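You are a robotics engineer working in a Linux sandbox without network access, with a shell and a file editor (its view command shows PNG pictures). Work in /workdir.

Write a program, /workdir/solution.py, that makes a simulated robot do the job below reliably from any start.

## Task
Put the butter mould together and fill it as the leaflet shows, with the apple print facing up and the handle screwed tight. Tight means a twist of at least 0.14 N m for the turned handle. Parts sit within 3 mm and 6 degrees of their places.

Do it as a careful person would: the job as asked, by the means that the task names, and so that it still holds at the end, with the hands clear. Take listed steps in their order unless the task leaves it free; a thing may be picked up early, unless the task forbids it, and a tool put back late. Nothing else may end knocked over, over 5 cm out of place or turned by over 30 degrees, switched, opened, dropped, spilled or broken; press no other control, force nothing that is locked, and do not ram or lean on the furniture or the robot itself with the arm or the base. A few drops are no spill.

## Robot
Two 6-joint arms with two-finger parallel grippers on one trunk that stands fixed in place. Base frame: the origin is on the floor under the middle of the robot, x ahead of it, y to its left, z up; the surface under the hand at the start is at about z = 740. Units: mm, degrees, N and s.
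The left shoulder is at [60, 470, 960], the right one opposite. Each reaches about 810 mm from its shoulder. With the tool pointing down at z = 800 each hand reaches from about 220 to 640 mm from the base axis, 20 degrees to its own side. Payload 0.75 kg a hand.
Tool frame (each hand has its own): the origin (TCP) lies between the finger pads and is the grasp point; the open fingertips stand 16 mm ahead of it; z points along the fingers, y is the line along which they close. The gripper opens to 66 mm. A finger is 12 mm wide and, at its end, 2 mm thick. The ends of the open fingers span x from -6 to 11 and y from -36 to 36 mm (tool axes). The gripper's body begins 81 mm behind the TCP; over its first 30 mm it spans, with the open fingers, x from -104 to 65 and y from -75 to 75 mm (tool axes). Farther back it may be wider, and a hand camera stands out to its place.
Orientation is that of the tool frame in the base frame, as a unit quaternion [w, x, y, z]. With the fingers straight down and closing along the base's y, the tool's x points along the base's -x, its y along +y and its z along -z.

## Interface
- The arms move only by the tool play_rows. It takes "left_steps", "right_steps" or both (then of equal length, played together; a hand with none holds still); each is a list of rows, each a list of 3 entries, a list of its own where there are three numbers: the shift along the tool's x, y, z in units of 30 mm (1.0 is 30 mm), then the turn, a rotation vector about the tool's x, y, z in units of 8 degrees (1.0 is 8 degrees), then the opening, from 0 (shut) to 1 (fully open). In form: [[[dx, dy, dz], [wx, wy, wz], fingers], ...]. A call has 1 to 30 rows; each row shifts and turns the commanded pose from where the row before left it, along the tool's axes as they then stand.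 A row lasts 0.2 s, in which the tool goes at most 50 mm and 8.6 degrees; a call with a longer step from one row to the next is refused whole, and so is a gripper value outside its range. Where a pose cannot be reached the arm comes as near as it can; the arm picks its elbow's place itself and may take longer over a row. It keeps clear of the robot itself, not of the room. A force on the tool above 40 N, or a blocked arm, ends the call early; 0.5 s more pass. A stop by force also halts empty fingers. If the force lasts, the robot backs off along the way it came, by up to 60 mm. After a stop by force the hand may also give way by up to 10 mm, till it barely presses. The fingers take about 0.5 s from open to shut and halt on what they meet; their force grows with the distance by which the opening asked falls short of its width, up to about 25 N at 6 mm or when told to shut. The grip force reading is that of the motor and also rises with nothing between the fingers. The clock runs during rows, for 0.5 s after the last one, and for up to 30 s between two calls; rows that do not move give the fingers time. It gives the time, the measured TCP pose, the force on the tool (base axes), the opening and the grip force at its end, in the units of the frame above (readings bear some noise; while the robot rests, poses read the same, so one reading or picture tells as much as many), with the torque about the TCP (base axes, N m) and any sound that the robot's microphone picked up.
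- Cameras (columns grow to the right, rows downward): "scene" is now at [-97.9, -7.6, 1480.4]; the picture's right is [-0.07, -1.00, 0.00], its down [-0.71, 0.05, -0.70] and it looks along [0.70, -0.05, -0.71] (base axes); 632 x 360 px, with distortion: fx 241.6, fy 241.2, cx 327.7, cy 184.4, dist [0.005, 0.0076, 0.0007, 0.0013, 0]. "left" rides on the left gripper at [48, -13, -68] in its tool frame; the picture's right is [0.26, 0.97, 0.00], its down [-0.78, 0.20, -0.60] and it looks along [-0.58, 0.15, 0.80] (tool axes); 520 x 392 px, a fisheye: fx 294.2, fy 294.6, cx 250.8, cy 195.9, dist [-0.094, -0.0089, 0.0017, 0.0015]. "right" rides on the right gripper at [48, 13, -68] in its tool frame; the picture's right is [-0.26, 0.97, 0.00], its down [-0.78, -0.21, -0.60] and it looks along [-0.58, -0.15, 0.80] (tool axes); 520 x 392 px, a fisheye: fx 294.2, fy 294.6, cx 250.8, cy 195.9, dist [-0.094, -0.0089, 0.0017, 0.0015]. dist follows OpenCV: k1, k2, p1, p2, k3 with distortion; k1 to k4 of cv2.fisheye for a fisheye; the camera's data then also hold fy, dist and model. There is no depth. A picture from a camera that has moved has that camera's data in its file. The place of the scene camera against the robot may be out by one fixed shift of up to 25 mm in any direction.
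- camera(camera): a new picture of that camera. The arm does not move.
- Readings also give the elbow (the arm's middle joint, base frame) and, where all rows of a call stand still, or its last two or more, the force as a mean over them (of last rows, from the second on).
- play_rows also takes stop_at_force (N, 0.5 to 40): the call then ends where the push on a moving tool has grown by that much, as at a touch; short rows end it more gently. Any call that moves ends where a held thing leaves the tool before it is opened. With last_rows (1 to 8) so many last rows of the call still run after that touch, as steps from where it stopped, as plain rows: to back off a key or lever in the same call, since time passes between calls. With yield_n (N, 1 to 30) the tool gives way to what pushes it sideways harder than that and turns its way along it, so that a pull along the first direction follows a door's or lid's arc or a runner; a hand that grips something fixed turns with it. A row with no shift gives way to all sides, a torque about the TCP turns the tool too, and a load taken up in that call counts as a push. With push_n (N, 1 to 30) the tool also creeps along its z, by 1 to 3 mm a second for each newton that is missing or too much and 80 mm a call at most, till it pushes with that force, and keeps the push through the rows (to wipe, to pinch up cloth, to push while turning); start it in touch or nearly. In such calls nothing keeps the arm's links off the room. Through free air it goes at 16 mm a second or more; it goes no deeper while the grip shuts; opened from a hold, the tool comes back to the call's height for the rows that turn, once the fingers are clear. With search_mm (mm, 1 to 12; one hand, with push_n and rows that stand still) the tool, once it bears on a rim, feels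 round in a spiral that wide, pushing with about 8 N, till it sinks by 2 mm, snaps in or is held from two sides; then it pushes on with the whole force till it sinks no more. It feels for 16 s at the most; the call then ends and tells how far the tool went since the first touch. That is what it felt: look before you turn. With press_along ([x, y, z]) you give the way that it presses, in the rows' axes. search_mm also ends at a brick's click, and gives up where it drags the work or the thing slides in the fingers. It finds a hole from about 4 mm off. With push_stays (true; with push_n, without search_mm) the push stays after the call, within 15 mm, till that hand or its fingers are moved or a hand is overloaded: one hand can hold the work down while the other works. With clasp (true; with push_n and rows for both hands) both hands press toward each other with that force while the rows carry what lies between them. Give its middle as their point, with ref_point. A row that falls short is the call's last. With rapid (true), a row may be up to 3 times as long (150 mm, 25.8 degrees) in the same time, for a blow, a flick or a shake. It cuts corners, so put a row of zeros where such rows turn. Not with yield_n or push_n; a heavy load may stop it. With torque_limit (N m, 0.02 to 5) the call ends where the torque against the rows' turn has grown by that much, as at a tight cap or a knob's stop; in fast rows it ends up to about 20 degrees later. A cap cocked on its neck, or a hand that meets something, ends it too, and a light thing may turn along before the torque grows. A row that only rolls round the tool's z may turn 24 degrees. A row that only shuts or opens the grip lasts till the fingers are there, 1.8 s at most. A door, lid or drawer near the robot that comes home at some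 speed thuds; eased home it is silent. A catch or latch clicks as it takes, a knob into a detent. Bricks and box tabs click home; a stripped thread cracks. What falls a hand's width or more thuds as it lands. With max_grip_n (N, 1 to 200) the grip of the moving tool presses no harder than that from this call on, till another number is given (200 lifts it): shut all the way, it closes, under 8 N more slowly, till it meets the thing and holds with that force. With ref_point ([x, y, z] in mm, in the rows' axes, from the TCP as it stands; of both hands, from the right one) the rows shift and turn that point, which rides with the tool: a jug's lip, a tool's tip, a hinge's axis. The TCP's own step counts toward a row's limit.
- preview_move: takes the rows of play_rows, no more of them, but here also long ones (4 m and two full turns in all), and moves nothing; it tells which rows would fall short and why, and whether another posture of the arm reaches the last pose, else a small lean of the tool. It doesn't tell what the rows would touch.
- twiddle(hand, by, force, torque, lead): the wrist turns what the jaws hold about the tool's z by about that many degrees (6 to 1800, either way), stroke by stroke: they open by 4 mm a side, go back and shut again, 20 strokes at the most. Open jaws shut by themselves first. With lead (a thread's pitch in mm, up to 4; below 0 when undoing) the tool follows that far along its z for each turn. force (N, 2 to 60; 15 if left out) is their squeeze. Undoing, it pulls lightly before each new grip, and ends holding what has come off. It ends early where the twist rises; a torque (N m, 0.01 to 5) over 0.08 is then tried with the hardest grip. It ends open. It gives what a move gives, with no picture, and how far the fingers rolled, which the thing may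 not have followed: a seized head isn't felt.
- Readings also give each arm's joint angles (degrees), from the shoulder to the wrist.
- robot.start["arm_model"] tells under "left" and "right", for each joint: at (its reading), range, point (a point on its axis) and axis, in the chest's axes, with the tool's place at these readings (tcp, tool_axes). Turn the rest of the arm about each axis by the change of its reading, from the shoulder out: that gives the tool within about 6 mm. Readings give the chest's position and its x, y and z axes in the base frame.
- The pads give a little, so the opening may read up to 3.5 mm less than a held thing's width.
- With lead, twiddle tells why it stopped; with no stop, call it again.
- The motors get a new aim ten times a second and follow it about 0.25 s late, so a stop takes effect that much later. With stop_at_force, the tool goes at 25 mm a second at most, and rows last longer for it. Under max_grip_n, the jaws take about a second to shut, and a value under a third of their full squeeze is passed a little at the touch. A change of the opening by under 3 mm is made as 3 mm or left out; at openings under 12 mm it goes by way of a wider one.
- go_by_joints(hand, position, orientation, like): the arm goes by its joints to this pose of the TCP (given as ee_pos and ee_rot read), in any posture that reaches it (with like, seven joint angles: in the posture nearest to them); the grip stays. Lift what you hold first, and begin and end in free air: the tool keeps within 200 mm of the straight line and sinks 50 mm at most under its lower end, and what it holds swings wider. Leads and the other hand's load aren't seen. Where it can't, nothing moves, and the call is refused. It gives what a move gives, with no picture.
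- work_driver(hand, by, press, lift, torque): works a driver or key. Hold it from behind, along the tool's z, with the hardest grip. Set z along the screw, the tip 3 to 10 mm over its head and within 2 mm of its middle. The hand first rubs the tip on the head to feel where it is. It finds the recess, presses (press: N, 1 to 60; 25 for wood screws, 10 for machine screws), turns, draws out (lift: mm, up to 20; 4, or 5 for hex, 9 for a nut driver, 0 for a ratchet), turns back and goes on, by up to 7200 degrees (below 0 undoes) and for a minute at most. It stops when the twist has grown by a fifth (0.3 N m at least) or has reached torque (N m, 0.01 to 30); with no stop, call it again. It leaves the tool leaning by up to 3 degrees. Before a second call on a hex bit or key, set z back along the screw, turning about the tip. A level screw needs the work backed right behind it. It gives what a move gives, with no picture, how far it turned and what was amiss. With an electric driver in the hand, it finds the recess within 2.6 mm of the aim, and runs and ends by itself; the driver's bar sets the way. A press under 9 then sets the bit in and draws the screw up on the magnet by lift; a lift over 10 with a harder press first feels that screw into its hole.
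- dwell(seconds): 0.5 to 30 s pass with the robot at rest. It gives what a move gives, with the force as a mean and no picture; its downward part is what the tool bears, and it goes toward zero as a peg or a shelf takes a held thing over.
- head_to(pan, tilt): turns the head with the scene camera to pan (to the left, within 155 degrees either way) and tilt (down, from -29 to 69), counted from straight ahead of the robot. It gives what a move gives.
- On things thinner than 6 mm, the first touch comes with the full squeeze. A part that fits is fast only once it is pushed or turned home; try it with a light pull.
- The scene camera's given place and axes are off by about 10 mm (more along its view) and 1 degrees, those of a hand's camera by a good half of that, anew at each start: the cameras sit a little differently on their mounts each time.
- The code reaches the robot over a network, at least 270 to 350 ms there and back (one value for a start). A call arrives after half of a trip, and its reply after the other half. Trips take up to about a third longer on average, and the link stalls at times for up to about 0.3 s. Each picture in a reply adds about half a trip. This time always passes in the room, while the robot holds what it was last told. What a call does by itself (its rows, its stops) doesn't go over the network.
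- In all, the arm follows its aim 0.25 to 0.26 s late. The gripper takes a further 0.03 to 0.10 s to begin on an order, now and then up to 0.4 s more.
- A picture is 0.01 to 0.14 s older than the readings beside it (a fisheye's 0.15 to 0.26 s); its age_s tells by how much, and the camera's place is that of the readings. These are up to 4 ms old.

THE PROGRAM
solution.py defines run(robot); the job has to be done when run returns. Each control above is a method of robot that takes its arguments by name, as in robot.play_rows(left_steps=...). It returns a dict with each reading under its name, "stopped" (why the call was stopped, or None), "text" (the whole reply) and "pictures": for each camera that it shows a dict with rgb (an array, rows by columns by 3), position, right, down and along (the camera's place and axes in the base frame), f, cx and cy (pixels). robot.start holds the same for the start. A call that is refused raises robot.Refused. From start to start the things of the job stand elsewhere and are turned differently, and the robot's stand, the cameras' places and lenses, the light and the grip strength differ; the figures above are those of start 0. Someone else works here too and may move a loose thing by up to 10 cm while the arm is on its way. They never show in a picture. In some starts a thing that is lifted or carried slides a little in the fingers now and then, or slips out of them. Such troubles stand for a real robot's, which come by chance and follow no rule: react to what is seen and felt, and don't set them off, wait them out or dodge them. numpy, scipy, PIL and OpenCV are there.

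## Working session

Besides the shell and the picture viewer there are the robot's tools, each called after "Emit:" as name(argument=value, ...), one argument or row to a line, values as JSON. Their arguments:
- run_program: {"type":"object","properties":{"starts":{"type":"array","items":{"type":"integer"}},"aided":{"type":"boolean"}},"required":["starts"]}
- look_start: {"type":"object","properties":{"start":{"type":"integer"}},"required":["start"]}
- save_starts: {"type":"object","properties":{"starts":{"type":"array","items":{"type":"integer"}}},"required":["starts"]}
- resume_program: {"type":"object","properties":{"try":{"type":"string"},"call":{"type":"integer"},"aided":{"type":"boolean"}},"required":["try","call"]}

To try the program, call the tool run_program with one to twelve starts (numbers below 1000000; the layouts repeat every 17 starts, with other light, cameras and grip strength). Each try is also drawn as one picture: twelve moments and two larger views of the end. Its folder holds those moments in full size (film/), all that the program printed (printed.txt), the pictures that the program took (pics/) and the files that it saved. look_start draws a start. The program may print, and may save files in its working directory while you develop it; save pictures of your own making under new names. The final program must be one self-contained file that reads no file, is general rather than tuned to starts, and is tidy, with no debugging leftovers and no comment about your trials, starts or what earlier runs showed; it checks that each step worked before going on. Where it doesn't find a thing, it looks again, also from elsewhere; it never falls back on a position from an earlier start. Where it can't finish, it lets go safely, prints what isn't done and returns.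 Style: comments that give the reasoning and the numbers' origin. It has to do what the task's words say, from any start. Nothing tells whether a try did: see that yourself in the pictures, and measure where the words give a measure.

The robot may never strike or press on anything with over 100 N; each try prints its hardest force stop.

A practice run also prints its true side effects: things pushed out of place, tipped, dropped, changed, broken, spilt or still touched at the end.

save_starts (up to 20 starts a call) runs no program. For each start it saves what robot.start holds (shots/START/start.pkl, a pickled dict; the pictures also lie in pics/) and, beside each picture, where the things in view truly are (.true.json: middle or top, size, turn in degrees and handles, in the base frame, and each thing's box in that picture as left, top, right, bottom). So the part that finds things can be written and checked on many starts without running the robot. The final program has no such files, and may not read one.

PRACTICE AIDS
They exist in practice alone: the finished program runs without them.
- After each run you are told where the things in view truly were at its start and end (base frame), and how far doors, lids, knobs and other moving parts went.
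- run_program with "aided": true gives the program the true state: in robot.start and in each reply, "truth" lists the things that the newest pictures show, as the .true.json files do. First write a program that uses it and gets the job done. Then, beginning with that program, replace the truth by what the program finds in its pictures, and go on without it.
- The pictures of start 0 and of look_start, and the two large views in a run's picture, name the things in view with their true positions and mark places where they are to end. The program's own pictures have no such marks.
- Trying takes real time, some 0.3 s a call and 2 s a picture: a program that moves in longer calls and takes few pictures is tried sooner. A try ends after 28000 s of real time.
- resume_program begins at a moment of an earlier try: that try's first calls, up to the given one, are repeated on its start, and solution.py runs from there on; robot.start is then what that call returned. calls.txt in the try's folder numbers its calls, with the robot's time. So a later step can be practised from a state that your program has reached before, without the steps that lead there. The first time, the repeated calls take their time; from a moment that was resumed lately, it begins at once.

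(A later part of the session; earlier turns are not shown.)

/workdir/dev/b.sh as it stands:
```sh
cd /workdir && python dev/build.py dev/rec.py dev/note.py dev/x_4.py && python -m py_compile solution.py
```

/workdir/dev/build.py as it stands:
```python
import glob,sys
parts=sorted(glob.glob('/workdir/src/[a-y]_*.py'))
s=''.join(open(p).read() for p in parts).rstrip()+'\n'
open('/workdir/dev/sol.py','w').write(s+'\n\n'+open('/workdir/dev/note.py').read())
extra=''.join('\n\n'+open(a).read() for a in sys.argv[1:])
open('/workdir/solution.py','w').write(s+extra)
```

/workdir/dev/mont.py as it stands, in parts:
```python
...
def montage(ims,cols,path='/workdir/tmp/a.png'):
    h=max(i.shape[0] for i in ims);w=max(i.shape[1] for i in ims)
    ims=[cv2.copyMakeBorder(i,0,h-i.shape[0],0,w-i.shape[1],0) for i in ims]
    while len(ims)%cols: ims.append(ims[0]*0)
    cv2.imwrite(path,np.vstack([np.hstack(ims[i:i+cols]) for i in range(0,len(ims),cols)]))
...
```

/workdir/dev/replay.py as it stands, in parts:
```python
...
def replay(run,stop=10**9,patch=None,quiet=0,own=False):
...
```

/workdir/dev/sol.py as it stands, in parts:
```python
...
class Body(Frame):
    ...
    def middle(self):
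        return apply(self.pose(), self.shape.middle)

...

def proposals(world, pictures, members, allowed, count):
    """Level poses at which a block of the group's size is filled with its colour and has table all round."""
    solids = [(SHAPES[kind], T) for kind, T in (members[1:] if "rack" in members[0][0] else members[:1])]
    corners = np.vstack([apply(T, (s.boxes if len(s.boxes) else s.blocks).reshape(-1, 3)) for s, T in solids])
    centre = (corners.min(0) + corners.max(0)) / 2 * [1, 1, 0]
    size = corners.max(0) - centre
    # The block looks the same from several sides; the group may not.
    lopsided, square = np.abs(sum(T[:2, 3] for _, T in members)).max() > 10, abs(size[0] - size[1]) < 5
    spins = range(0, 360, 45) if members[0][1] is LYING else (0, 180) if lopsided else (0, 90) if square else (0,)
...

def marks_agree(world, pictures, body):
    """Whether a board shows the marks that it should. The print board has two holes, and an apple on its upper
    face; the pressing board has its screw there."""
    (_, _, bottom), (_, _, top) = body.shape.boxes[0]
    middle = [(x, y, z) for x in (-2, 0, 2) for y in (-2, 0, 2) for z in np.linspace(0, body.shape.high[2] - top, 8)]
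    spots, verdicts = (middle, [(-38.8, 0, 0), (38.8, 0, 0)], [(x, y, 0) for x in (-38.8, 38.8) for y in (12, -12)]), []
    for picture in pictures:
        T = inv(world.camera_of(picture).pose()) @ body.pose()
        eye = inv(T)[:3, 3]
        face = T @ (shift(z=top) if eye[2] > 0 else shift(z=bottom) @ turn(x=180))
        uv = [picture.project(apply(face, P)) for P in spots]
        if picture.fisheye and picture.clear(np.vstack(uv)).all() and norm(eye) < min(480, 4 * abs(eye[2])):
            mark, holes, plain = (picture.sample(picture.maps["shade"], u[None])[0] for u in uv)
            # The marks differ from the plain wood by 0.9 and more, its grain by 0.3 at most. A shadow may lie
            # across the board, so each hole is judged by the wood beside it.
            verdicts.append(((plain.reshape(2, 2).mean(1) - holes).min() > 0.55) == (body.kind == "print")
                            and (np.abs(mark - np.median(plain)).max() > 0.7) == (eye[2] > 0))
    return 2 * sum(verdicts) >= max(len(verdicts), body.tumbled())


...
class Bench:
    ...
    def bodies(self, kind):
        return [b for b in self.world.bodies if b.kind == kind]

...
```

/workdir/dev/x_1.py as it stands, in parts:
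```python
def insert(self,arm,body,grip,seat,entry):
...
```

```bash
cd /workdir; cat src/g_plan.py; cat src/i_steps.py
```

```text
# ------------------------------------------------------------------ planning

@functools.lru_cache(maxsize=64)
def hand_points(width):
    """Points over the hand in tool axes, and the room that each needs: none at the tips, more farther back."""
    # A board's corner could poke between a finger's edges, so there are three more lines down its back.
    lines = [np.hstack([c, np.linspace(c[:, 2], c[:, 3], 5, axis=1)[:, 1:-1]]) for c in Fingers(width).corners]
    fingers = [np.linspace(c[i], c[i + 1], n).reshape(-1, 3) for c in lines for i, n in ((0, 8), (1, 5))]
    body = [(x, y, z) for x in np.linspace(-104, 65, 9) for y in np.linspace(-75, 75, 8) for z in (-81, -130)
            if z == -81 or x in (-104, 65) or abs(y) == 75]
    camera = [(x, y, z) for x, z in ((45, -66), (66, -54), (78, -73)) for y in (-35, -12, 12, 35)]
    P = np.vstack([*fingers, body, camera])
    return P, np.minimum(0.06 * norm(P[:, ::2] - [3.5, 16], axis=1), 6.0)


# The corners of the hand that can meet the table, and a hand as an obstacle to the other one.
PALM = np.array([(x, s * y, z) for x, y, z in ((-104, 75, -81), (65, 75, -81), (66, 35, -54), (78, 35, -73))
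                 for s in (1, -1)])
HAND = Shape("dark", [(-104, 78, -78, 78, -230, -54), (-25, 22, -65, 65, -54, 16)])
TRUNK_FRONT = 175.0


def over_table(T):
    """How high the lowest corner of the hand's body is above the table, at each tool pose."""
    return (T[..., 2, :3] @ PALM.T).min(-1) + T[..., 2, 3] - TABLE


def clearance(world, P, ignore=()):
    """How far each point is from the table, from what stands on it, and from the robot's trunk and shoulders."""
    x, y, z = np.moveaxis(P, -1, 0)
    trunk, shoulders = np.maximum(x - TRUNK_FRONT, z - 832), np.hypot(x - 60, abs(y) - 470) - 115
    room = np.min([z - TABLE - world.relief[cells(P)], trunk, shoulders], 0)
    for body in world.bodies:
        if body not in ignore:
            near = norm(P - body.middle(), axis=-1) < body.shape.radius + np.minimum(room, 40)
            room[near] = np.minimum(room[near], body.shape.distance(apply(inv(body.pose()), P[near])))
    return room


def gaps(body, poses, others, free=True):
    """Seen from above, how far the body and its riders keep from the others, and within a map's free cells,
    at each of the poses."""
    free = np.full(GRID.shape[:2], free, np.uint8)
    for other in others:
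        if not other.rides_on(body):
            rows, columns = cells(apply(other.pose(), other.shape.points))
            cv2.fillConvexPoly(free, cv2.convexHull(np.int32(np.c_[columns, rows])), 0)
    room = CELL * cv2.distanceTransform(free, cv2.DIST_L2, 3).clip(0, 50)
    P = np.vstack([apply(inv(body.pose()) @ b.pose(), points[::3])
                   for b in body.group() for points in (b.shape.points, b.shape.skin)])
    return np.array([room[cells(apply(T, P))].min() for T in poses])


def leaning(lean):
    """The tool pose whose fingertips reach down to the origin, leaning toward +x with the camera underneath."""
    return shift(z=5 * abs(np.sin(np.radians(lean)))) @ turn(y=-lean) @ DOWN @ shift(-3.5, 0, -16)


class Grip:
    """One way to pinch a part: the tool's pose in the part's axes before the fingers shut, and after.

    bend is the elbow's angle under which the part's weight begins to read as an overload; slack is the
    room between the open fingers and the part.
    """

    def __init__(self, before, after, width, cost, depth=14, skew=0, bend=0, slack=16):
        self.before, self.after, self.width, self.cost = before, after, width, cost
        self.depth, self.skew, self.bend, self.slack = depth, skew, bend, slack

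    def gape(self, body):
        """The opening with which to come down."""
        return self.width and min(self.width + self.slack + 0.8 * abs(self.skew) + 2.2 * abs(body.lean), 66.0)


def pinches(top, depth, azimuth, width, offsets=(0,), skews=(0,), cost=0.0,
            roll=0, bend=0, centre=(0, 0), stance=np.eye(4)):
    """Grips that go so deep under the top and close across the azimuth, for a part in the given stance.
    The offsets from the centre count away from the hand's camera; the first is the best.

    The pads stay flat on the part however the hand leans about the closing line, and leaning outward
    adds up to 120 mm of reach. A part may also be met askew or rolled: it turns as the fingers shut.
    """
    grips = []
    for offset, way, lean, skew in itertools.product(offsets, (azimuth, azimuth + 180), range(-30, 51, 5), skews):
        place = inv(stance) @ shift(*centre, top - depth) @ turn(z=way) @ shift(offset)
        G = shift(0.5 * depth * np.tan(np.radians(lean))) @ leaning(lean)
        price = cost + abs(offset - offsets[0]) / 30 + (lean / 35) ** 2 + abs(skew) / 25 + 0.5 * bool(skew)
        grips.append(Grip(place @ turn(z=skew) @ turn(x=roll) @ G, place @ G, width, price, depth, skew, bend))
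    return grips


def pinches_round(xs, top, depth, width, cost):
    """Grips from all sides, for pegs; without a width, the shut fingers are set on the places."""
    return [g for x in xs for azimuth in range(0, 180, 15)
            for g in pinches(top, depth, azimuth, width, cost=cost, centre=(x, 0))]


def pinches_lying(a, b, cost):
    """Grips on the lying handle, squarely between two points (z, radius) on opposite sides of its outline."""
    pairs = [apply(LYING, [(0, s * a[1], a[0]), (0, -s * b[1], b[0])])[:, :2] for s in (1, -1)[:1 + bool(a[1])]]
    return [g for A, B in pairs for g in pinches(LYING[2, 3] + 7, 14, heading(A - B) + 90, norm(A - B),
                                                 cost=cost, centre=(A + B) / 2, stance=LYING)]


def pinches_flat(azimuth, width, *centres):
    """Grips on a clamp that lies on either face."""
    faces = [shift(z=5) @ turn(y=90) @ turn(z=way) for way in (0, 180)]
    return [g for face in faces for centre in centres
            for g in pinches(10, 7.5, azimuth, width, skews=(0, -20, 20), cost=0.5, centre=centre, stance=face)]


def pinches_tilted():
    """Upside down, the pressing board rests on its screw and one long edge, tilted by 30 degrees. Upright fingers
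    meet two opposite edges, 12 and 28 mm high: they hold it so, or roll it onto its long side, which serves too."""
    tilts = [shift(z=20.4) @ turn(x=180 + tilt) @ shift(z=-8.25) for tilt in (30, -30)]
    return [g for tilt in tilts for centre in (-28, 28)
            for g in pinches(28, 21, 0, 56.3, cost=0.5, centre=(centre, 0), stance=tilt)]


def horn_grips():
    """Grips on the horn beside a side's notch: the only hold on a side that lies flat. At 45 degrees to its face,
    they also serve to stand it up. One whose foot lies on the base is met more steeply, clear of the notch's floor."""
    grips = []
    for x, face, angle, way in itertools.product((-84.1, 84.1), (90, 270), (42, 45, 48, 58, 68, 78), (0, 180)):
        steep = max(angle - 48, 0) / 15
        place = shift(x, 0, 74 + steep) @ turn(z=face) @ shift(-1)
        G = place @ turn(y=angle) @ turn(z=way) @ DOWN @ shift(-3.5, 0, -16)
        grips.append(Grip(G, G, 8.2, 2.0 + steep, 8, slack=5.5))
    return grips


def knob_grips(pitches):
    """Grips across the handle's knob, at these angles between the hand and the handle's axis."""
    poses = [shift(z=29.5) @ turn(y=pitch) @ turn(z=way) @ DOWN @ shift(-3, 0, -6)
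             for pitch in pitches for way in (0, 180)]
    return [Grip(G, G, 33.4, 0.0) for G in poses]


def turning_grips(kind):
    """Grips from all round a fallen part, with which it can be stood on its end, and from there on its foot.
    The butter is held near its middle, since it would swing in so light a grip; a clamp at one of its legs."""
    low, high = SHAPES[kind].boxes[:, 0].min(0), SHAPES[kind].boxes[:, 1].max(0)
    size, grips = high - low, []
    length = np.eye(3)[size.argmax()]
    aside, beyond = {"butter": (12, 10), "clamp": (45, 2.5)}.get(kind, (size.max() / 2 - 20, 2.5))
    for axis, end, angle, way in itertools.product(np.nonzero(size < 58)[0], (1, -1), range(-105, 106, 15), (0, 180)):
        y, z = np.eye(3)[axis], -end * length
        place = pose(np.c_[np.cross(y, z), y, z], (low + high) / 2 - aside * z)
        G = place @ turn(y=angle) @ turn(z=way) @ shift(-3.5, 0, beyond - 16)
        grips.append(Grip(G, G, size[axis], 0.5, 8, bend=45 * (kind == "butter")))
    return grips


SCREWING_GRIPS = [Grip(G, G, 33.4, 0.0) for way in range(0, 360, 15) for G in [shift(z=29.5) @ turn(z=way) @ DOWN]]
# Grips that carry a part. The base is taken by the ridge between its slots. Sides and clamps are
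# taken off their middle, so that the camera has a groove or an end in view and can tell if they slide.
GRIPS = {
    "base": pinches(23.5, 7.5, 0, 58, (0, -20, 20), bend=76),
    "print": pinches(12, 9.5, 0, 57, (0, -20, 20, -35, 35))
    + [g for roll in (-4, 4) for g in pinches(12, 8.5, 0, 57, (0, -20, 20, -35, 35), cost=1.5, roll=roll)],
    "side": pinches(76, 28, 0, 12, (-24, -36, -14), (0, -12, 12)),
    "end": pinches(66, 22, 90, 10, (0, -10)) + pinches(66, 14, 90, 10, (0, -10), (0, -15, 15), 0.5),
    # Met askew in so shallow a grip, a clamp can tip over; it is better brought nearer first.
    "clamp": pinches(37, 10.5, 90, 10, (-16, -31))
    + pinches(37, 10.5, 90, 10, (-16, -31), (-15, 15, -30, 30, -45, 45), 3.5),
    "butter": pinches(44, 18, 0, 54, (0, -12, 12), bend=45) + pinches(44, 13, 0, 54, (0, -22, 22, -32, 32), cost=2.0),
    "press": pinches(16, 11.5, 0, 56.5, (0, -20, 20)) + pinches_round([0], 30, 11, 7.5, 1.5),
    "handle": knob_grips(np.arange(40, 141, 2.5)) + pinches_lying((42, 0), (0, 0), 0.5),
}
TURNING_GRIPS = {kind: knob_grips([45, 47.5, 50, 52.5]) if kind == "handle" else turning_grips(kind) for kind in GRIPS}
TURNING_GRIPS["side"] += horn_grips()
TURNING_GRIPS["press"] += pinches_tilted()
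TURNING_GRIPS["clamp"] += pinches_flat(90, 18.2, (27.3, 0))
# Grips that only have to take a part to another place on the table; there a clamp can be held deep.
MOVING_GRIPS = {
    **GRIPS,
    "clamp": [g for depth in (22, 18, 14)
              for g in pinches(37, depth, 90, 10, (-16, -31, 0, 16), (0, -15, 15, -30, 30, -45, 45), (22 - depth) / 8)],
}
# Holds that are good enough for sliding a thing along the table. The print board can be hooked by a hole.
SLIDING_GRIPS = {
    **GRIPS,
    "base": pinches(23.5, 7.5, 0, 58, (0, -20, 20, -60, 60, -78, 78)) + pinches_round([-39, 39], 33, 7, 7.5, 2.5),
    "print": GRIPS["print"] + pinches_round([-39, 39], 12.8, 0, 0, 1.3),
    "end": GRIPS["end"] + pinches(66, 14, 90, 10, (0, -10), (-25, 25), 0.5),
    "clamp": MOVING_GRIPS["clamp"] + pinches_flat(90, 18.2, (27.3, -25), (27.3, 0), (27.3, 25))
    + pinches_flat(0, 9.6, (7, -47.4), (7, 47.4)),
    "press": GRIPS["press"] + pinches_tilted(),
    "handle": GRIPS["handle"] + pinches_lying((36.9, 16.7), (22.4, 16.7), 1.0)
    + pinches_lying((36.9, 16.7), (0, 12.8), 1.5),
}
APPROACH = 45.0  # a grip or a seat is come to from this far above


def reach_cost(arm, T, rise=APPROACH, bend=0):
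    """The cost of working at and above each tool pose: it rises toward the joints' limits and is infinite at them,
    or where the hand would meet the table. With the elbow under 40 degrees, less than 15 mm of reach is to spare."""
    q, above = arm.joints_for(T), arm.joints_for(shift(z=max(rise, APPROACH)) @ T)
    room = np.minimum(joint_room(q), joint_room(above))
    strain = np.maximum(max(bend, 40) - np.minimum(q, above)[..., 2], 0)
    cost = 2 * (1 - np.minimum(room, 1)) ** 2 + (strain / 7) ** 1.5
    return np.where((room > 0.08) & (over_table(T) > 5), cost, np.inf)


@contextlib.contextmanager
def supposing(body, T):
    """Plan as though the body, and all that rides on it, stood at T."""
    local = body.local
    body.set_pose(T)
    yield
    body.local = local


def way_up(tool):
    """The direction in which the fingers leave a part: upward, but along the pads, should the part lie tilted."""
    return unit([0, 0, 1] - tool[2, 1] * tool[:3, 1])


def crowding(world, tool, opening, ignore=()):
    """The cost of the hand's being near things at a tool pose and on the way down to it, or where it was balked."""
    P, need = hand_points(opening)
    P = apply(tool, P)
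    room = (clearance(world, np.array([P, P + way_up(tool) * APPROACH / 2]), ignore) - need).min(0)
    balked = sum(norm(tool[:3, 3] - place) < 15 for place in world.balked)
    return np.inf if room.min() < 0 else 0.7 * ramp(room[need > 3].min(), 8, 0) + 2 * balked


def best_transfer(world, body, grips, goals, goal_cost=0.0, rise=APPROACH, sliding=False):
    """The cheapest (cost, arm, grip, goal's number) that takes the body from where it is to one of the goals."""
    start, goals, bend = body.upright(), np.reshape(goals, (-1, 4, 4)), grips[0].bend
    before, after, cost = (np.array([getattr(g, name) for g in grips]) for name in ("before", "after", "cost"))
    costs = np.full((2, len(goals), len(grips)), np.inf, np.float32)
    for arm, table in zip(world.arms, costs):
        here = cost + reach_cost(arm, start @ before, APPROACH, bend)
        able = np.isfinite(here)
        for row, goal, price in zip(table, goals, np.broadcast_to(goal_cost, len(goals))):
            row[able] = here[able] + reach_cost(arm, goal @ after[able], rise, bend) + price
    # Crowding takes long to work out, so it is added to the cheapest transfers only.
    best, crowd, tries, able = (np.inf, None, None, None), {}, 1500, np.isfinite(costs)
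    for a, k, i in np.argwhere(able)[np.argsort(costs[able])]:
        if costs[a, k, i] >= best[0] or not tries:
            break
        if i not in crowd:
            crowd[i] = crowding(world, start @ before[i], grips[i].gape(body))
        if costs[a, k, i] + crowd[i] < best[0]:
            tries -= 1
            with supposing(body, goals[k]):
                there = crowding(world, goals[k] @ after[i], grips[i].width and grips[i].width + 5)
            total, arm = costs[a, k, i] + crowd[i] + there, world.arms[a]
            if total < best[0] and sliding:  # a slide goes straight, so the wrist cannot unwind on the way
                way = between(start @ before[i], goals[k] @ after[i], 10)
                total = total if joint_room(arm.joints_for(way)).min() > 0 else np.inf
            if total < best[0]:
                best = total, arm, grips[i], k
    return best


def onward_cost(arms, grips, starts, goals, rise=APPROACH):
    """For each of the starts, the cost of the best transfer to one of the goals, by reach alone."""
    before, after, cost = (np.array([getattr(g, name) for g in grips]) for name in ("before", "after", "cost"))
    best = np.full(len(starts), np.inf)
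    for arm in arms:
        there = cost + reach_cost(arm, goals[:, None] @ after, rise, grips[0].bend).min(0)
        for i in np.argsort(there)[:min(np.isfinite(there).sum(), 150)]:
            best = np.minimum(best, there[i] + reach_cost(arm, starts @ before[i], APPROACH, grips[0].bend))
    return best


def within_reach(arm, T, back):
< truncated lines 270-343 >
...    return poses[gaps(body, poses, [self.base]) > 60]

    def spots(self, body, worth):
        """Free places on the table for a body, and what each costs; worth(poses) is the cost of going on from there."""
        level = np.array([flat(x, y, yaw) for x in range(260, 580, 30) for y in range(-450, 451, 30)
                          for yaw in range(0, 360, 30)])
        found = []
        for poses in (level @ T for T in stances(body)):
            poses = self.off_site(body, poses[norm(poses[:, :3] - body.pose()[:3], axis=1) @ [40, 40, 40, 1] > 35])
            room = gaps(body, poses, self.world.bodies, self.world.free)
            poses, room = poses[room > 30], room[room > 30]
            cost = worth(poses) + norm(poses[:, :3, 3] - body.middle(), axis=1) / 300
            cost += (poses[:, 2, 2] < 0.97) * ramp(room, 150, 30)  # to turn it upright, the hand comes in low
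            best = np.argsort(cost)[:300]
            found.append((poses[best], cost[best]))
        return [np.concatenate(column) for column in zip(*found)]

    def slides(self, root):
        """Poses to which a thing can be slid without meeting others. A rack has to end within 50 mm and
        30 degrees of its home; 40 and 24 leave room for errors."""
        start, rack = root.pose(), "rack" in root.kind
        origin = self.home(root) if rack else start
        middle = apply(origin, root.shape.middle)
        poses = np.array([shift(*middle) @ turn(z=way) @ shift(far) @ turn(z=spin - way) @ shift(*-middle) @ origin
                          for far in ((10, 25, 40) if rack else (25, 50, 80, 120)) for way in range(0, 360, 30)
                          for spin in ((0, -12, 12, -24, 24) if rack else (0, -20, 20, -40, 40))])
        if self.site is not None and root is not self.base and not rack:
            poses = self.off_site(root, poses)
        ways = np.array([between(start, T, 4) for T in poses]).reshape(-1, 4, 4)
        room = gaps(root, np.vstack([[start], ways]), self.world.bodies, self.world.free)
        return poses[room[1:].reshape(-1, 4).min(1) >= np.clip(room[0], CELL - 1, 10)]

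    def bring_nearer(self, body, grips, goals, rise, direct):
        """Carries or slides a part to where it is easier to take, if that beats the direct cost.
        Returns whether it did."""
        def worth(poses):
            # Where it is still out of reach, nearer is better.
            far = np.min([norm(poses[:, :3, 3] - shoulder, axis=1) for shoulder in SHOULDER.values()], 0)
            onward = onward_cost(self.arms, grips, poses, goals, rise)
            if (poses[:, 2, 2] < 0.97).any():
                upright = np.array([flat(400, y, yaw) for y in (-250, 250) for yaw in range(0, 360, 60)])
                righting = 3 + onward_cost(self.arms, TURNING_GRIPS[body.kind], poses, upright)
                onward = np.where(poses[:, 2, 2] > 0.97, onward, righting)
            return 1 + np.minimum(onward, 15 + np.maximum(far - 500, 0) / 8)

        def gainful(poses):
            # A move that gains nothing in reach is a last resort, for a part that is hemmed in or in the way.
            cost, stuck = worth(poses), direct == np.inf and now <= 16 and self.world.handled[body.kind] < 6
            return cost + np.where(cost < min(direct, now - 0.7), 0, 3 if stuck else np.inf)

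        root, options = body.root(), []
        if "rack" in root.kind:  # the slide may use up the turn that the rack is allowed
            grips = [g for g in grips if not g.skew]
        now = worth(body.upright()[None])[0]
        if root is body or root is self.base:
            spots, cost = self.spots(body, gainful)
            holds = MOVING_GRIPS[body.kind] + (TURNING_GRIPS[body.kind] if body.tumbled() else [])
            options.append((best_transfer(self.world, body, holds, spots, cost), self.carry, body, spots))
        if root is body or "rack" in root.kind:
            slides = self.slides(root) @ inv(root.pose())
            cost = gainful(slides @ body.upright()) + (2 if root is body and root is not self.base else 0)
            for member in root.group()[root is not body:]:
                poses = slides @ member.upright()
                transfer = best_transfer(self.world, member, SLIDING_GRIPS[member.kind], poses, cost, sliding=True)
                options.append((transfer, self.slide, member, poses))
        (cost, arm, grip, k), act, member, poses = min(options, key=lambda option: option[0][0])
        note("nearer", body.kind, direct, cost, act.__name__, arm and (arm.side, unstep(inv(member.pose()) @ poses[k]), grip.skew))
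        if cost >= 1.3 * direct:
            return False
        act(arm, member, grip, poses[k])
        return True

    def prepare_site(self):
        """Gets the base to where both arms work well on it, with room round it. Returns whether anything was to do."""
        base = self.base
        if self.site is not None:
            there = norm((base.pose() - self.site)[:3, 3]) < 12 and abs(base.pose()[:3, 0] @ self.site[:3, 0]) > 0.99
            if there and gaps(base, base.pose()[None], self.world.bodies)[0] > 8:
                return False
        sites = np.array([base.pose()] + [flat(x, y, yaw) for x in range(300, 400, 20) for y in range(-60, 61, 20)
                                          for yaw in range(0, 180, 15)])
        cost = 1.5 * (np.arange(len(sites)) > 0)
        for kind, fit in FITS.items():
            grips = [g for g in (SCREWING_GRIPS if kind == "handle" else GRIPS[kind]) if g.cost < 1]
            after, price = np.array([g.after for g in grips]), np.array([g.cost for g in grips])
            arms = {self.nearest_arm(b.middle()) for b in self.bodies(kind)}
            for arm, seat in itertools.product(arms, self.seats(kind)[::2]):
                reach = reach_cost(arm, sites[:, None] @ seat @ after, fit.entry + 25)
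                cost += (price + reach).min(1) / (2 * len(arms))
        # The print board goes on first; the other parts have to be picked up beside the standing walls.
        movable = [b for b in self.world.bodies if b.kind in FITS and b.parent is None]
        near = np.array([gaps(base, sites, [b]) < (12 if b.kind == "print" else 35) for b in movable])
        fixed = gaps(base, sites, [b for b in self.world.bodies if b not in movable], self.world.free) < 10
        fixed[0] = False
        k = np.argmin(cost + 1.5 * near.sum(0) + 1000 * fixed)
        self.site = sites[k]
        note("site", k, unstep(sites[k])[[0, 1, 5]], cost[k], [b.kind for b, n in zip(movable, near[:, k]) if n])
        for body in itertools.compress(movable, near[:, k]):
            grips = SCREWING_GRIPS if body.kind == "handle" else GRIPS[body.kind]
            if self.bring_nearer(body, grips, self.site @ self.seats(body.kind), FITS[body.kind].entry + 25, np.inf):
                return True
            raise Trouble(f"the {body.kind} cannot be cleared away")
        if k == 0:
            return False
        goals = np.array([self.site, self.site @ turn(z=180)])
        cost, arm, grip, k = best_transfer(self.world, base, GRIPS["base"], goals)
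        if cost > 4 and self.bring_nearer(base, GRIPS["base"], goals, APPROACH, cost):
            return True
        if not arm:
            raise Trouble("the base is out of reach")
        self.carry(arm, base, grip, goals[k])
        return True

    def deliver(self, kind):
        """Fits one more part of a kind, or does what has to come first."""
        fit, numbers = FITS[kind], self.open_seats(kind)
        grips, rise = SCREWING_GRIPS if kind == "handle" else GRIPS[kind], fit.entry + 25 - fit.drop
        goals = self.base.pose() @ self.seats(kind)[numbers] @ shift(z=fit.drop)
        plans = [(best_transfer(self.world, b, self.sparing_rack(b, grips), goals, 0, rise), b)
                 for b in self.bodies(kind) if self.seat_of(b) is None]
        # The harder board comes first, while the other one can still serve to slide their rack by.
        for (cost, arm, grip, k), body in sorted(plans, key=lambda plan: -plan[0][0]):
            note("plan", kind, cost, arm and (arm.side, unstep(grip.after), grip.skew))
            if cost > EASY and self.bring_nearer(body, grips, goals, rise, cost):
                return
            if arm:
                self.pick(arm, body, grip)
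                return self.fit(arm, numbers[k])
        for _, body in plans:  # something else may have been taken for it
            self.forget(body)
        self.survey()
        raise Trouble(f"the {kind} is out of reach")

    def right_side(self, side):
        """Stands a leaning side upright. An end that has missed its groove pushes the other side over each
        time; so at the third time in a row, the end that is farthest off is taken out again."""
        self.rightings += 1
        if self.rightings < 3 or not self.fitted("end"):
            return self.straighten(side)
        self.rightings, seats = 0, self.base.pose() @ self.seats("end")
        end = max(self.fitted("end"), key=lambda b: min(norm(unstep(inv(seat) @ b.pose())) for seat in seats))
        note("REFIT", unstep(end.local))
        if not self.bring_nearer(end, GRIPS["end"], seats, APPROACH, np.inf):
            raise Trouble("an end that has missed its groove cannot be taken out")

    def advance(self):
        """Does the next thing that is to be done. Returns False when nothing is left."""
        if len(self.base.group()) == 1 and self.prepare_site():
            return True
        self.site = None
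        leaning_sides = [b for b in self.fitted("side") if b.lean]
        due = [kind for kind in FITS if self.open_seats(kind)]
        if leaning_sides and not self.fitted("clamp"):
            self.right_side(leaning_sides[0])
        elif due:
            self.tight, self.strokes, self.rightings = False, 0, 0
            self.deliver(due[0])
        elif not self.tight:
            if self.strokes == 8:
                raise Trouble("the handle does not get tight")
            self.tight = self.screw(self.bodies("handle")[0])
            self.strokes += 1
        else:
            return not self.inspect()
        return True

    def inspect(self):
        """Looks the finished mould over from three sides. Returns whether all parts are in their seats."""
        arm = min(self.arms, key=lambda arm: arm.parked)
        self.take_stock(list(self.views_of(arm, self.base.middle() + [0, 0, 50], (230, 230, 230))))
        note("inspect", [(b.kind, unstep(b.local).round(1).tolist()[:3]) for b in self.base.group()[1:]])
        if self.missing():
            raise Trouble("gone from the mould: " + ", ".join(self.missing()))
        return not any(self.open_seats(kind) for kind in FITS)

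    def free_hand(self):
        """Stands what the working hand still holds on a free spot, or lets go of what it is on."""
        arm = min(self.arms, key=lambda arm: arm.parked)
        body = arm.held
        if body and body.kind == "handle":
            body.attach(self.base)
            if self.seat_of(body) is not None:  # once on its screw, it would take the pressing board with it
                return self.withdraw(arm)
            body.attach(arm.tool)
        if body and arm.width > arm.grip.width - 5:
            grip = inv(body.local) if over_table(shift(z=TABLE) @ inv(body.local)) > 5 else arm.grip.after
            spots, cost = self.spots(body, lambda poses: reach_cost(arm, poses @ grip, APPROACH, arm.grip.bend))
            cost += [3 * crowding(self.world, goal @ grip, arm.width + 11, [body]) for goal in spots]
            # What was in the way at a spot that failed is not known, so the next one is well away from it.
            cost += 5 * sum(norm((spots - failed)[:, :3, 3], axis=1) < 150 for failed in self.failed_spots)
            if np.isfinite(cost).any():
                goal = spots[cost.argmin()]
                self.failed_spots.append(goal)
                # The part may hang lower than is known: it goes level, well over the clamps (103 mm), and then down.
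                arm.rise(np.clip(TABLE + 145 - body.pose()[2, 3], 0, 100))
                self.go(arm, within_reach(arm, shift(z=(body.pose() - goal)[2, 3]) @ goal @ grip, 0))
                self.set_down(arm, goal)
                return self.failed_spots.clear()
        if body:
            self.forget(body)
        self.withdraw(arm)

    def recover(self):
        """After a mishap: frees the hand, then looks where things are now."""
        arm = min(self.arms, key=lambda arm: arm.parked)
        place, held = np.r_[arm.pose()[:2, 3], TABLE + 20], arm.held
        place[2] += 50 * any(norm((b.middle() - place)[:2]) < 90 for b in self.fitted("side"))
        self.free_hand()
        arm.opening = 66.0
        looks = list(self.views_of(arm, place, (300, 260, 260)))
        if held and held not in self.world.bodies:
            # A fallen part is looked for first, lest what it covers be taken for gone.
            with self.world.reviewing():
                found = self.search(held.kind, [picture for picture, _ in looks], place)
            point, distance = (self.world.bodies[-1].middle(), 230) if found else (place, 380)
            looks = list(self.views_of(arm, point, [distance] * 3))
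        self.take_stock(looks, near=place)
        if self.missing():
            self.survey()

    def work(self):
        """Does the job, going on after mishaps; a dozen of them, or a part that cannot be found, end it."""
        self.survey(self.calibrate())
        mishaps, upset = 0, False
        for _ in range(70):
            try:
                if upset:
                    self.recover()
                upset = False
                checkpoint(self)
                if not self.advance():
                    return
            except (Trouble, self.robot.Refused) as trouble:
                note("TROUBLE", trouble)
                mishaps, upset = mishaps + 1, True
                if mishaps == 12 or str(trouble).startswith("not to be found"):
                    raise
                print(f"Mishap: {trouble}. Looking again.")
        raise Trouble("too many steps")

    def undone(self):
        if not self.bodies("base"):
            return ["all of it"]
        lacking = [f"the {kind} is not in place" for kind in FITS if self.open_seats(kind)]
        return lacking if self.tight else lacking + ["the handle is not tight"]


def run(robot):
    job = Job(robot)
    try:
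        job.work()
        print("The mould is put together and filled, and its handle is tight.")
    except Exception as trouble:  # whatever ends the work, the hand has to let go safely
        print(f"Stopped: {trouble}. Not done: {'; '.join(job.undone())}.")
        with contextlib.suppress(Trouble, robot.Refused):
            job.free_hand()
    for arm in job.arms:
        with contextlib.suppress(Trouble, robot.Refused):
            if arm.held:
                job.withdraw(arm)
            job.park(arm)
```

```bash
cd /workdir; sed -n 266,345p src/g_plan.py; sed -n 1,30p src/i_steps.py; cat dev/dbg.py | head -80; ls shots | tr '\n' ' '
```

```text
    return best


def within_reach(arm, T, back):
    """The joints for pose T, drawn back toward the shoulder by so much (to no nearer than 420 mm), and
    as much more as it takes."""
    inward = (SHOULDER[arm.side] - T[:3, 3]) * [1, 1, 0]
    back = np.clip(norm(inward) - 420, 0, back)
    q = arm.joints_for(np.array([shift(*unit(inward) * d) @ T for d in np.arange(back, back + 200, 8)]))
    return q[np.argmax(joint_room(q) > 0.05)]


def route(arm, goal):
    """Joint corners of the lowest way to the goal's joints on which the hand and its load keep clear."""
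    def room(points):
        other_hand = HAND.distance(apply(inv(arm.other.pose()), points))
        return np.minimum(clearance(arm.world, points, load), other_hand) - need

    P, need = hand_points(max(arm.opening, arm.width))
    load = arm.tool.group()
    for body in load:
        P = np.vstack([P, apply(inv(arm.pose()) @ body.pose(), body.shape.points[::2])])
    need, ends, best = np.pad(need, (0, len(P) - len(need))), (arm.pose(), arm.pose_at(goal)), (-np.inf, None)
    for back, rise in itertools.product((0, 130), (0, 25, 50, 80, 110, 150, 190)):
        lifts = [max(min(U[2, 3] for U in ends) + rise - T[2, 3], 0) for T in ends]
        corners = [within_reach(arm, shift(z=lift) @ T, back) for T, lift in zip(ends, lifts) if lift > 5 or back]
        corners.append(goal)
        legs = zip([arm.q, *corners], corners)
        path = np.vstack([np.linspace(a, b, int(np.abs(b - a).max() / 2) + 2)[1:] for a, b in legs])
        cloud = np.array([apply(arm.pose_at(q), P) for q in path])
        # Each point keeps 18 mm, except that it may come and go from wherever it begins and ends.
        allowed = [room(apply(T, P)) - 3 + 0.25 * norm(cloud - apply(T, P), axis=-1) for T in ends]
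        spare = (room(cloud) - np.minimum(np.minimum(*allowed), 18)).min()
        if spare >= 0:
            return corners
        best = max(best, (spare, corners), key=lambda option: option[0])
    if best[0] < -10:
        raise Trouble(f"no clear way for the {arm.side} arm")
    return best[1]


def viewpoint(arm, point, distance, swing=0):
    """Joints that put a point in the free upper half of the camera's picture, the hand swung by about so much."""
    azimuth = heading(point - SHOULDER[arm.side]) + swing
    direction = unit(np.array([-0.38, -0.008 * arm.camera.local[1, 3], 0.92]))
    options = np.array(list(itertools.product(range(-90, 91, 15), range(-20, 31, 10), range(0, 151, 30))))
    T = np.array([shift(*point) @ turn(z=azimuth + a) @ turn(y=-10 - b) @ DOWN
                  @ shift(*-arm.camera.local[:3, 3] - (distance + c) * direction) for a, b, c in options])
    cost = reach_cost(arm, T) + ((options / [40, 25, 60]) ** 2).sum(1) + ramp(arm.joints_for(T)[:, 2], 125, 150) * 3
    for i in np.argsort(cost)[:np.isfinite(cost).sum()]:
        if clearance(arm.world, apply(T[i], hand_points(arm.width)[0])).min() > 35:
            return arm.joints_for(T[i])
    raise Trouble(f"the {arm.side} hand finds no place to look from")


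# ------------------------------------------------------------------- the job

EASY = 3.2  # a transfer that costs less than this is made at once


class Job(Hands):
    """Decides what to do next from what is on the table now, so that it can go on after any mishap."""

    def __init__(self, robot):
        super().__init__(robot)
        self.site, self.tight, self.strokes, self.rightings = None, False, 0, 0
        self.failed_spots = []  # where a held part could not be put down after a mishap

    def sparing_rack(self, body, grips):
        """The grips that leave the rack in which a board stands within 22 degrees of how it stood at first."""
        rack = body.root()
        turned = unstep(inv(self.home(rack)) @ rack.pose())[5]
        return [g for g in grips if "rack" not in rack.kind or not g.skew or abs(turned + g.skew) < 22]

    def off_site(self, body, poses):
        """The poses at which a body leaves room round the mould, where it stands or is to stand."""
        with supposing(self.base, self.base.pose() if self.site is None else self.site):
            return poses[gaps(body, poses, [self.base]) > 60]

    def spots(self, body, worth):
        """Free places on the table for a body, and what each costs; worth(poses) is the cost of going on from there."""
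        level = np.array([flat(x, y, yaw) for x in range(260, 580, 30) for y in range(-450, 451, 30)
                          for yaw in range(0, 360, 30)])
        found = []
        for poses in (level @ T for T in stances(body)):
import sys; sys.path.insert(0,'/workdir/dev')
from sol import *
import pickle,json,glob,time
from mont import montage
np.set_printoptions(suppress=True,linewidth=170,precision=2)
KIND={'mould base':'base','apple print board':'print','grooved side':'side','end board':'end','mould clamp':'clamp','butter block':'butter','pressing board':'press','turned handle':'handle','butter slate':'slate','short rack':'short rack','long rack':'long rack'}
def truepose(t):
    T=turn(z=t['yaw'])
    if t['name']=='turned handle' and t['tilt']>45: T=T@turn(y=-90)
    return pose(T[:3,:3],np.array(t['centre'][:2]+[np.mean(t['foot_top_z'])])-T[:3,2]*t['size'][2]/2)
def readq(r,side):
    w,x,y,z=r[side+'_ee_rot'];return solve_joints(side,pose(Rotation.from_quat([x,y,z,w]).as_matrix(),r[side+'_ee_pos']))
def overlay(W,pic,z=2,crop=None,mask=True,extra=()):
    im=np.float32(pic.rgb if hasattr(pic,"rgb") else pic.maps["rgb"])[:,:,::-1].copy()*1.15
    if mask: im[pic.blocked]=im[pic.blocked]*.8+[40,0,20]
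    im=cv2.resize(np.clip(im,0,255).astype(np.uint8),None,fx=z,fy=z,interpolation=cv2.INTER_CUBIC)
    C=inv(W.camera_of(pic).pose())
    pts=[apply(C@b.pose(),W.sighting(pic,b.shape,C@b.pose(),[b]).points) for b in W.bodies]+list(extra)
    for P in pts:
        for u in pic.project(P): cv2.circle(im,tuple(np.round((u+.5)*z*16-8).astype(int)),int(12),(0,255,0),-1,cv2.LINE_AA,4)
    if pic.fisheye: im=cv2.rotate(im,cv2.ROTATE_180)
    if crop: im=im[int(crop[1]*z):int(crop[3]*z),int(crop[0]*z):int(crop[2]*z)]
    return im
def load(run):
    L=pickle.load(open(glob.glob(f'/workdir/runs/{run}*')[0]+'/log.pkl','rb'))
    for n,kw,r in L:
        for p in (r.get('pictures') or {}).values(): p['rgb']=cv2.imdecode(p['rgb'],1)
    return L
def shots(L): return [(i,k,p) for i,(n,kw,r) in enumerate(L) if n=='camera' for k,p in r['pictures'].items()]
def raw(p,z=1,text=''):
    im=p['rgb'][:,:,::-1].copy()
    if p['model']=='fisheye': im=cv2.rotate(im,cv2.ROTATE_180)
    im=cv2.resize(im,None,fx=z,fy=z,interpolation=cv2.INTER_CUBIC if z>1 else cv2.INTER_AREA);cv2.putText(im,str(text),(5,20),0,.6,(0,255,255),2);return im
def truths(s):
    from lay import layout
    return [t for t in layout(s) if t['name'] in KIND]
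def replay_pics(L,W,A):
    "yield pictures of a log, keeping the arms' readings"
    for i,(n,kw,r) in enumerate(L):
        if 'left_ee_pos' in r:
            for s,a in A.items(): a.moved_to(readq(r,s));a.width=r[s+'_gripper_width']
        if n=='camera':
            for k,p in r['pictures'].items(): yield i,k,p
0 1 10 101 102 103 104 105 106 107 108 109 11 110 111 112 113 114 115 116 117 118 119 12 120 121 122 123 124 125 126 127 128 129 13 130 131 132 133 134 135 136 137 138 139 14 140 15 16 2 3 4 5 6 7 8 9 
```

```bash
cd /workdir; for s in $(ls runs | grep start); do n=${s##*start}; n=${n%%_*}; if [ $((n % 17)) -eq 5 ]; then echo $s; head -c 200 runs/$s/printed.txt | head -2; grep -h "find \['print" runs/$s/notes.txt 2>/dev/null | head -3; fi; done
```

```text
009_start5
right  t 2.5 cmd [ 380. -420. 1000.] err [-0.8  2.5 -1.8] [ 0.1  0.7 -0.1] F [9.4, 1.2, 1.5] 66.1
left above t 5.5 cmd [530.  70. 880.] err [-4.1  1.8  1.5] [0.3 0.6 0. ] F [-13.5, 10.4, 0.5] 0.0
010_start5
right  t 2.5 cmd [ 380. -420. 1000.] err [-0.8  2.5 -1.8] [ 0.1  0.7 -0.1] F [9.4, 1.2, 1.5] 66.1
left above t 5.5 cmd [540. 110. 880.] err [-4.5  1.3  1.2] [0.1 0.7 0.3] F [-12.9, 8.6, 0.8] 0.0
012_start5
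030_start22
[125] TROUBLE the print is not where it was
[134] LOST print
[60] find ['print'] 0.88 [672.7 426.3 746.7]
[134] find ['print'] 0.81 [694.2 360.2 746.7]
[155] find ['print'] 0.8 [657.3 386.0 746.7]
036_start39
[180] TROUBLE the fingers do not get down to the end
[234] TROUBLE the fingers do not get down to the end
[60] find ['print'] 0.89 [630.7 456.1 746.6]
038_start56
[183] AGAIN side [1.2 0.5 4.5 0.1 -2.4 -0.1]
[237] TROUBLE the end is not seen in its seat
[60] find ['print'] 0.79 [676.6 408.4 746.7]
039_start73
[153] AGAIN side [3.1 0.8 4.9 0.1 -3.1 0.2]
[193] AGAIN side [-3.0 -1.2 4.9 -0.1 3.1 -0.1]
[60] find ['print'] 0.9 [662.1 422.5 746.7]
044_start90
The mould is put together and filled, and its handle is tight.
[60] find ['print'] 0.91 [658.2 426.0 746.7]
045_start141
The mould is put together and filled, and its handle is tight.
[60] find ['print'] 0.91 [646.0 439.8 746.7]
048_start158
The mould is put together and filled, and its handle is tight.
052_start175
[110] AGAIN print [0.3 0.5 4.5 -0.1 4.1 -0.5]
[204] AGAIN end [0.5 -3.6 67.2 -0.8 -0.3 -0.2]
[60] find ['print'] 0.91 [646.2 443.1 746.7]
054_start192
The mould is put together and filled, and its handle is tight.
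063_start209
Mishap: the press is not where it was. Looking again.
Mishap: no clear way for the left arm. Looking again.
064_start209
Stopped: not to be found: print. Not done: the print is not in place; the side is not in place; the end is not in place; the clamp is not in place; the butter is not in place; the press is not in plac[60] find ['print'] None None
[91] find ['print'] None None
[122] find ['print'] None None
```

```bash
cd /workdir; sh dev/b.sh >/dev/null 2>&1; cat > /tmp/hp.py <<'E'
import sys;sys.path.insert(0,'/workdir/dev')
from replay import *
def patch(G):
    p0=G['proposals'];c0=G['credit'];m0=G['marks_agree']
    def proposals(world,pictures,members,allowed,count):
        r=p0(world,pictures,members,allowed,count)
        if members[0][0]=='print':
            print('props',[G['unstep'](T[0])[[0,1,5]].round(0).tolist() for T in r], 'allowed', allowed[G['cells'](np.array([656.,431]))], world.top[G['cells'](np.array([656.,431]))])
            cuts=[G['votes'](world,pictures,G['SHAPES']['print'].colour,h) for h in (3,11)]
            yes,no=np.minimum(cuts[0][0],cuts[1][0]),np.maximum(cuts[0][1],cuts[1][1])
            filled,empty=world.top*yes/(yes+3*no+.2),no/(no+.2)
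            im=np.dstack([empty*255,world.top*60,filled*255]).astype(np.uint8)[::-1,::-1]
            G['IMS'].append(cv2.resize(im,None,fx=3,fy=3,interpolation=cv2.INTER_NEAREST))
        return r
    def credit(world,pictures,bodies):
        s0=G['World'].see;L=[]
        def see(s,p,b,*a,**k):
            r=s0(s,p,b,*a,**k);L.append((p.index,None if r is None else round(float(r),2)));return r
        G['World'].see=see
        r=c0(world,pictures,bodies)
        G['World'].see=s0
        if bodies[0].kind=='print': print('  credit',round(float(r),2),bodies[0].middle(),[x for x in L if x[1] is not None])
        return r
    def marks(world,pictures,body):
        r=m0(world,pictures,body)
        if body.kind=='print': print('  marks',r)
        return r
    G['proposals']=proposals;G['credit']=credit;G['marks_agree']=marks;G['IMS']=[]
G=replay(sys.argv[1],int(sys.argv[2]),patch)
montage(G['IMS'],1)
E
time python /tmp/hp.py 064_start209 200
```

```text
[11] find ['base'] 0.73 [450.2 58.1 757.0]
[60] find ['long rack', 'side', 'side'] 0.8 [574.8 340.9 749.4]
[60] find ['short rack', 'end', 'end'] 0.85 [580.7 -123.9 749.3]
[60] find ['butter'] 0.93 [453.4 -195.0 767.5]
props [[320.0, 380.0, 168.0], [320.0, 384.0, 138.0], [316.0, 384.0, 18.0], [652.0, 400.0, 162.0], [660.0, 404.0, 132.0], [296.0, 384.0, 168.0]] allowed True True
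  marks False
  credit 0.31 [320.  376.3 746.7] [(47, 0.74), (59, 0.79), (53, 0.63), (49, 0.93), (30, 0.0), (16, 0.7)]
  marks False
  credit 0.31 [320.8 377.9 746.7] [(47, 0.75), (59, 0.78), (53, 0.63), (49, 0.93), (30, 0.0), (16, 0.68)]
  marks False
  credit 0.0 [316.  384.  746.6] [(47, 0.0), (59, 0.0), (53, 0.0)]
  credit 0.0 [652.3 398.7 746.6] [(57, 0.0), (53, 0.61), (36, 1.0), (40, 0.64), (61, 0.8)]
  marks False
  credit 0.05 [659.7 405.1 746.7] [(57, 0.0), (40, 0.0), (61, 0.62)]
  marks False
  credit 0.22 [311.2 376.9 746.7] [(47, 0.0), (49, 0.93), (30, 0.0), (16, 0.69), (26, 0.79), (28, 0.69)]
[60] find ['print'] None None
[60] find ['press'] 0.71 [318.9 375.9 755.5]
[60] find ['clamp'] 0.88 [598.9 -248.9 758.7]
[60] find ['clamp'] 0.87 [736.0 -352.2 758.7]
[60] find ['handle'] 0.91 [469.0 -333.4 756.7]
[60] find ['slate'] 0.86 [465.0 -149.3 743.5]
props [[676.0, 416.0, 96.0], [656.0, 436.0, 0.0], [680.0, 432.0, 132.0], [640.0, 288.0, 12.0], [676.0, 440.0, 102.0], [660.0, 432.0, 30.0]] allowed True True
  marks False
  credit 0.46 [672.3 413.7 746.7] [(73, 0.97), (71, 0.95), (69, 0.98), (63, 1.0), (92, 0.94)]
  marks False
  credit 0.1 [652.9 435.4 746.6] [(73, 0.0), (71, 0.0), (69, 0.72), (63, 0.0), (92, 0.84)]
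  marks False
  credit 0.0 [680.  432.  746.6] [(73, 0.0), (71, 0.0), (63, 0.0)]
  credit 0.0 [643.  289.7 746.7] [(65, 0.83)]
  marks False
  credit 0.08 [672.1 438.4 746.6] [(73, 0.0), (71, 0.0), (69, 0.8), (63, 0.0), (92, 0.0)]
  credit 0.0 [660.  432.  746.6] [(73, 0.0), (71, 0.0), (63, 0.0)]
[91] find ['print'] None None
props [[672.0, 416.0, 90.0], [652.0, 436.0, 0.0], [632.0, -124.0, 6.0], [680.0, 420.0, 120.0], [656.0, 432.0, 30.0], [652.0, 400.0, 162.0]] allowed True True
  marks False
  credit 0.44 [670.1 413.9 746.7] [(104, 0.94), (100, 0.95), (113, 0.89), (117, 0.8), (123, 0.9)]
  marks False
  credit 0.19 [649.8 435.1 746.6] [(104, 0.0), (100, 0.63), (117, 0.78), (123, 0.92)]
  credit 0.0 [ 633.8 -122.3  746.7] [(121, 0.93), (96, 0.0), (102, 0.0)]
  marks False
  credit 0.0 [680.  420.  746.6] [(104, 0.0), (100, 0.0), (113, 0.0)]
  credit 0.0 [657.3 428.9 746.6] [(104, 0.0), (117, 0.0), (123, 0.7)]
  credit 0.0 [651.7 398.9 746.6] [(113, 0.64), (117, 0.61), (123, 0.81)]
[122] find ['print'] None None
Stopped: not to be found: print. Not done: the print is not in place; the side is not in place; the end is not in place; the clamp is not in place; the butter is not in place; the press is not in place; the handle is not in place; the handle is not tight.
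real	0m36.431s
user	0m49.067s
sys	0m0.567s
```

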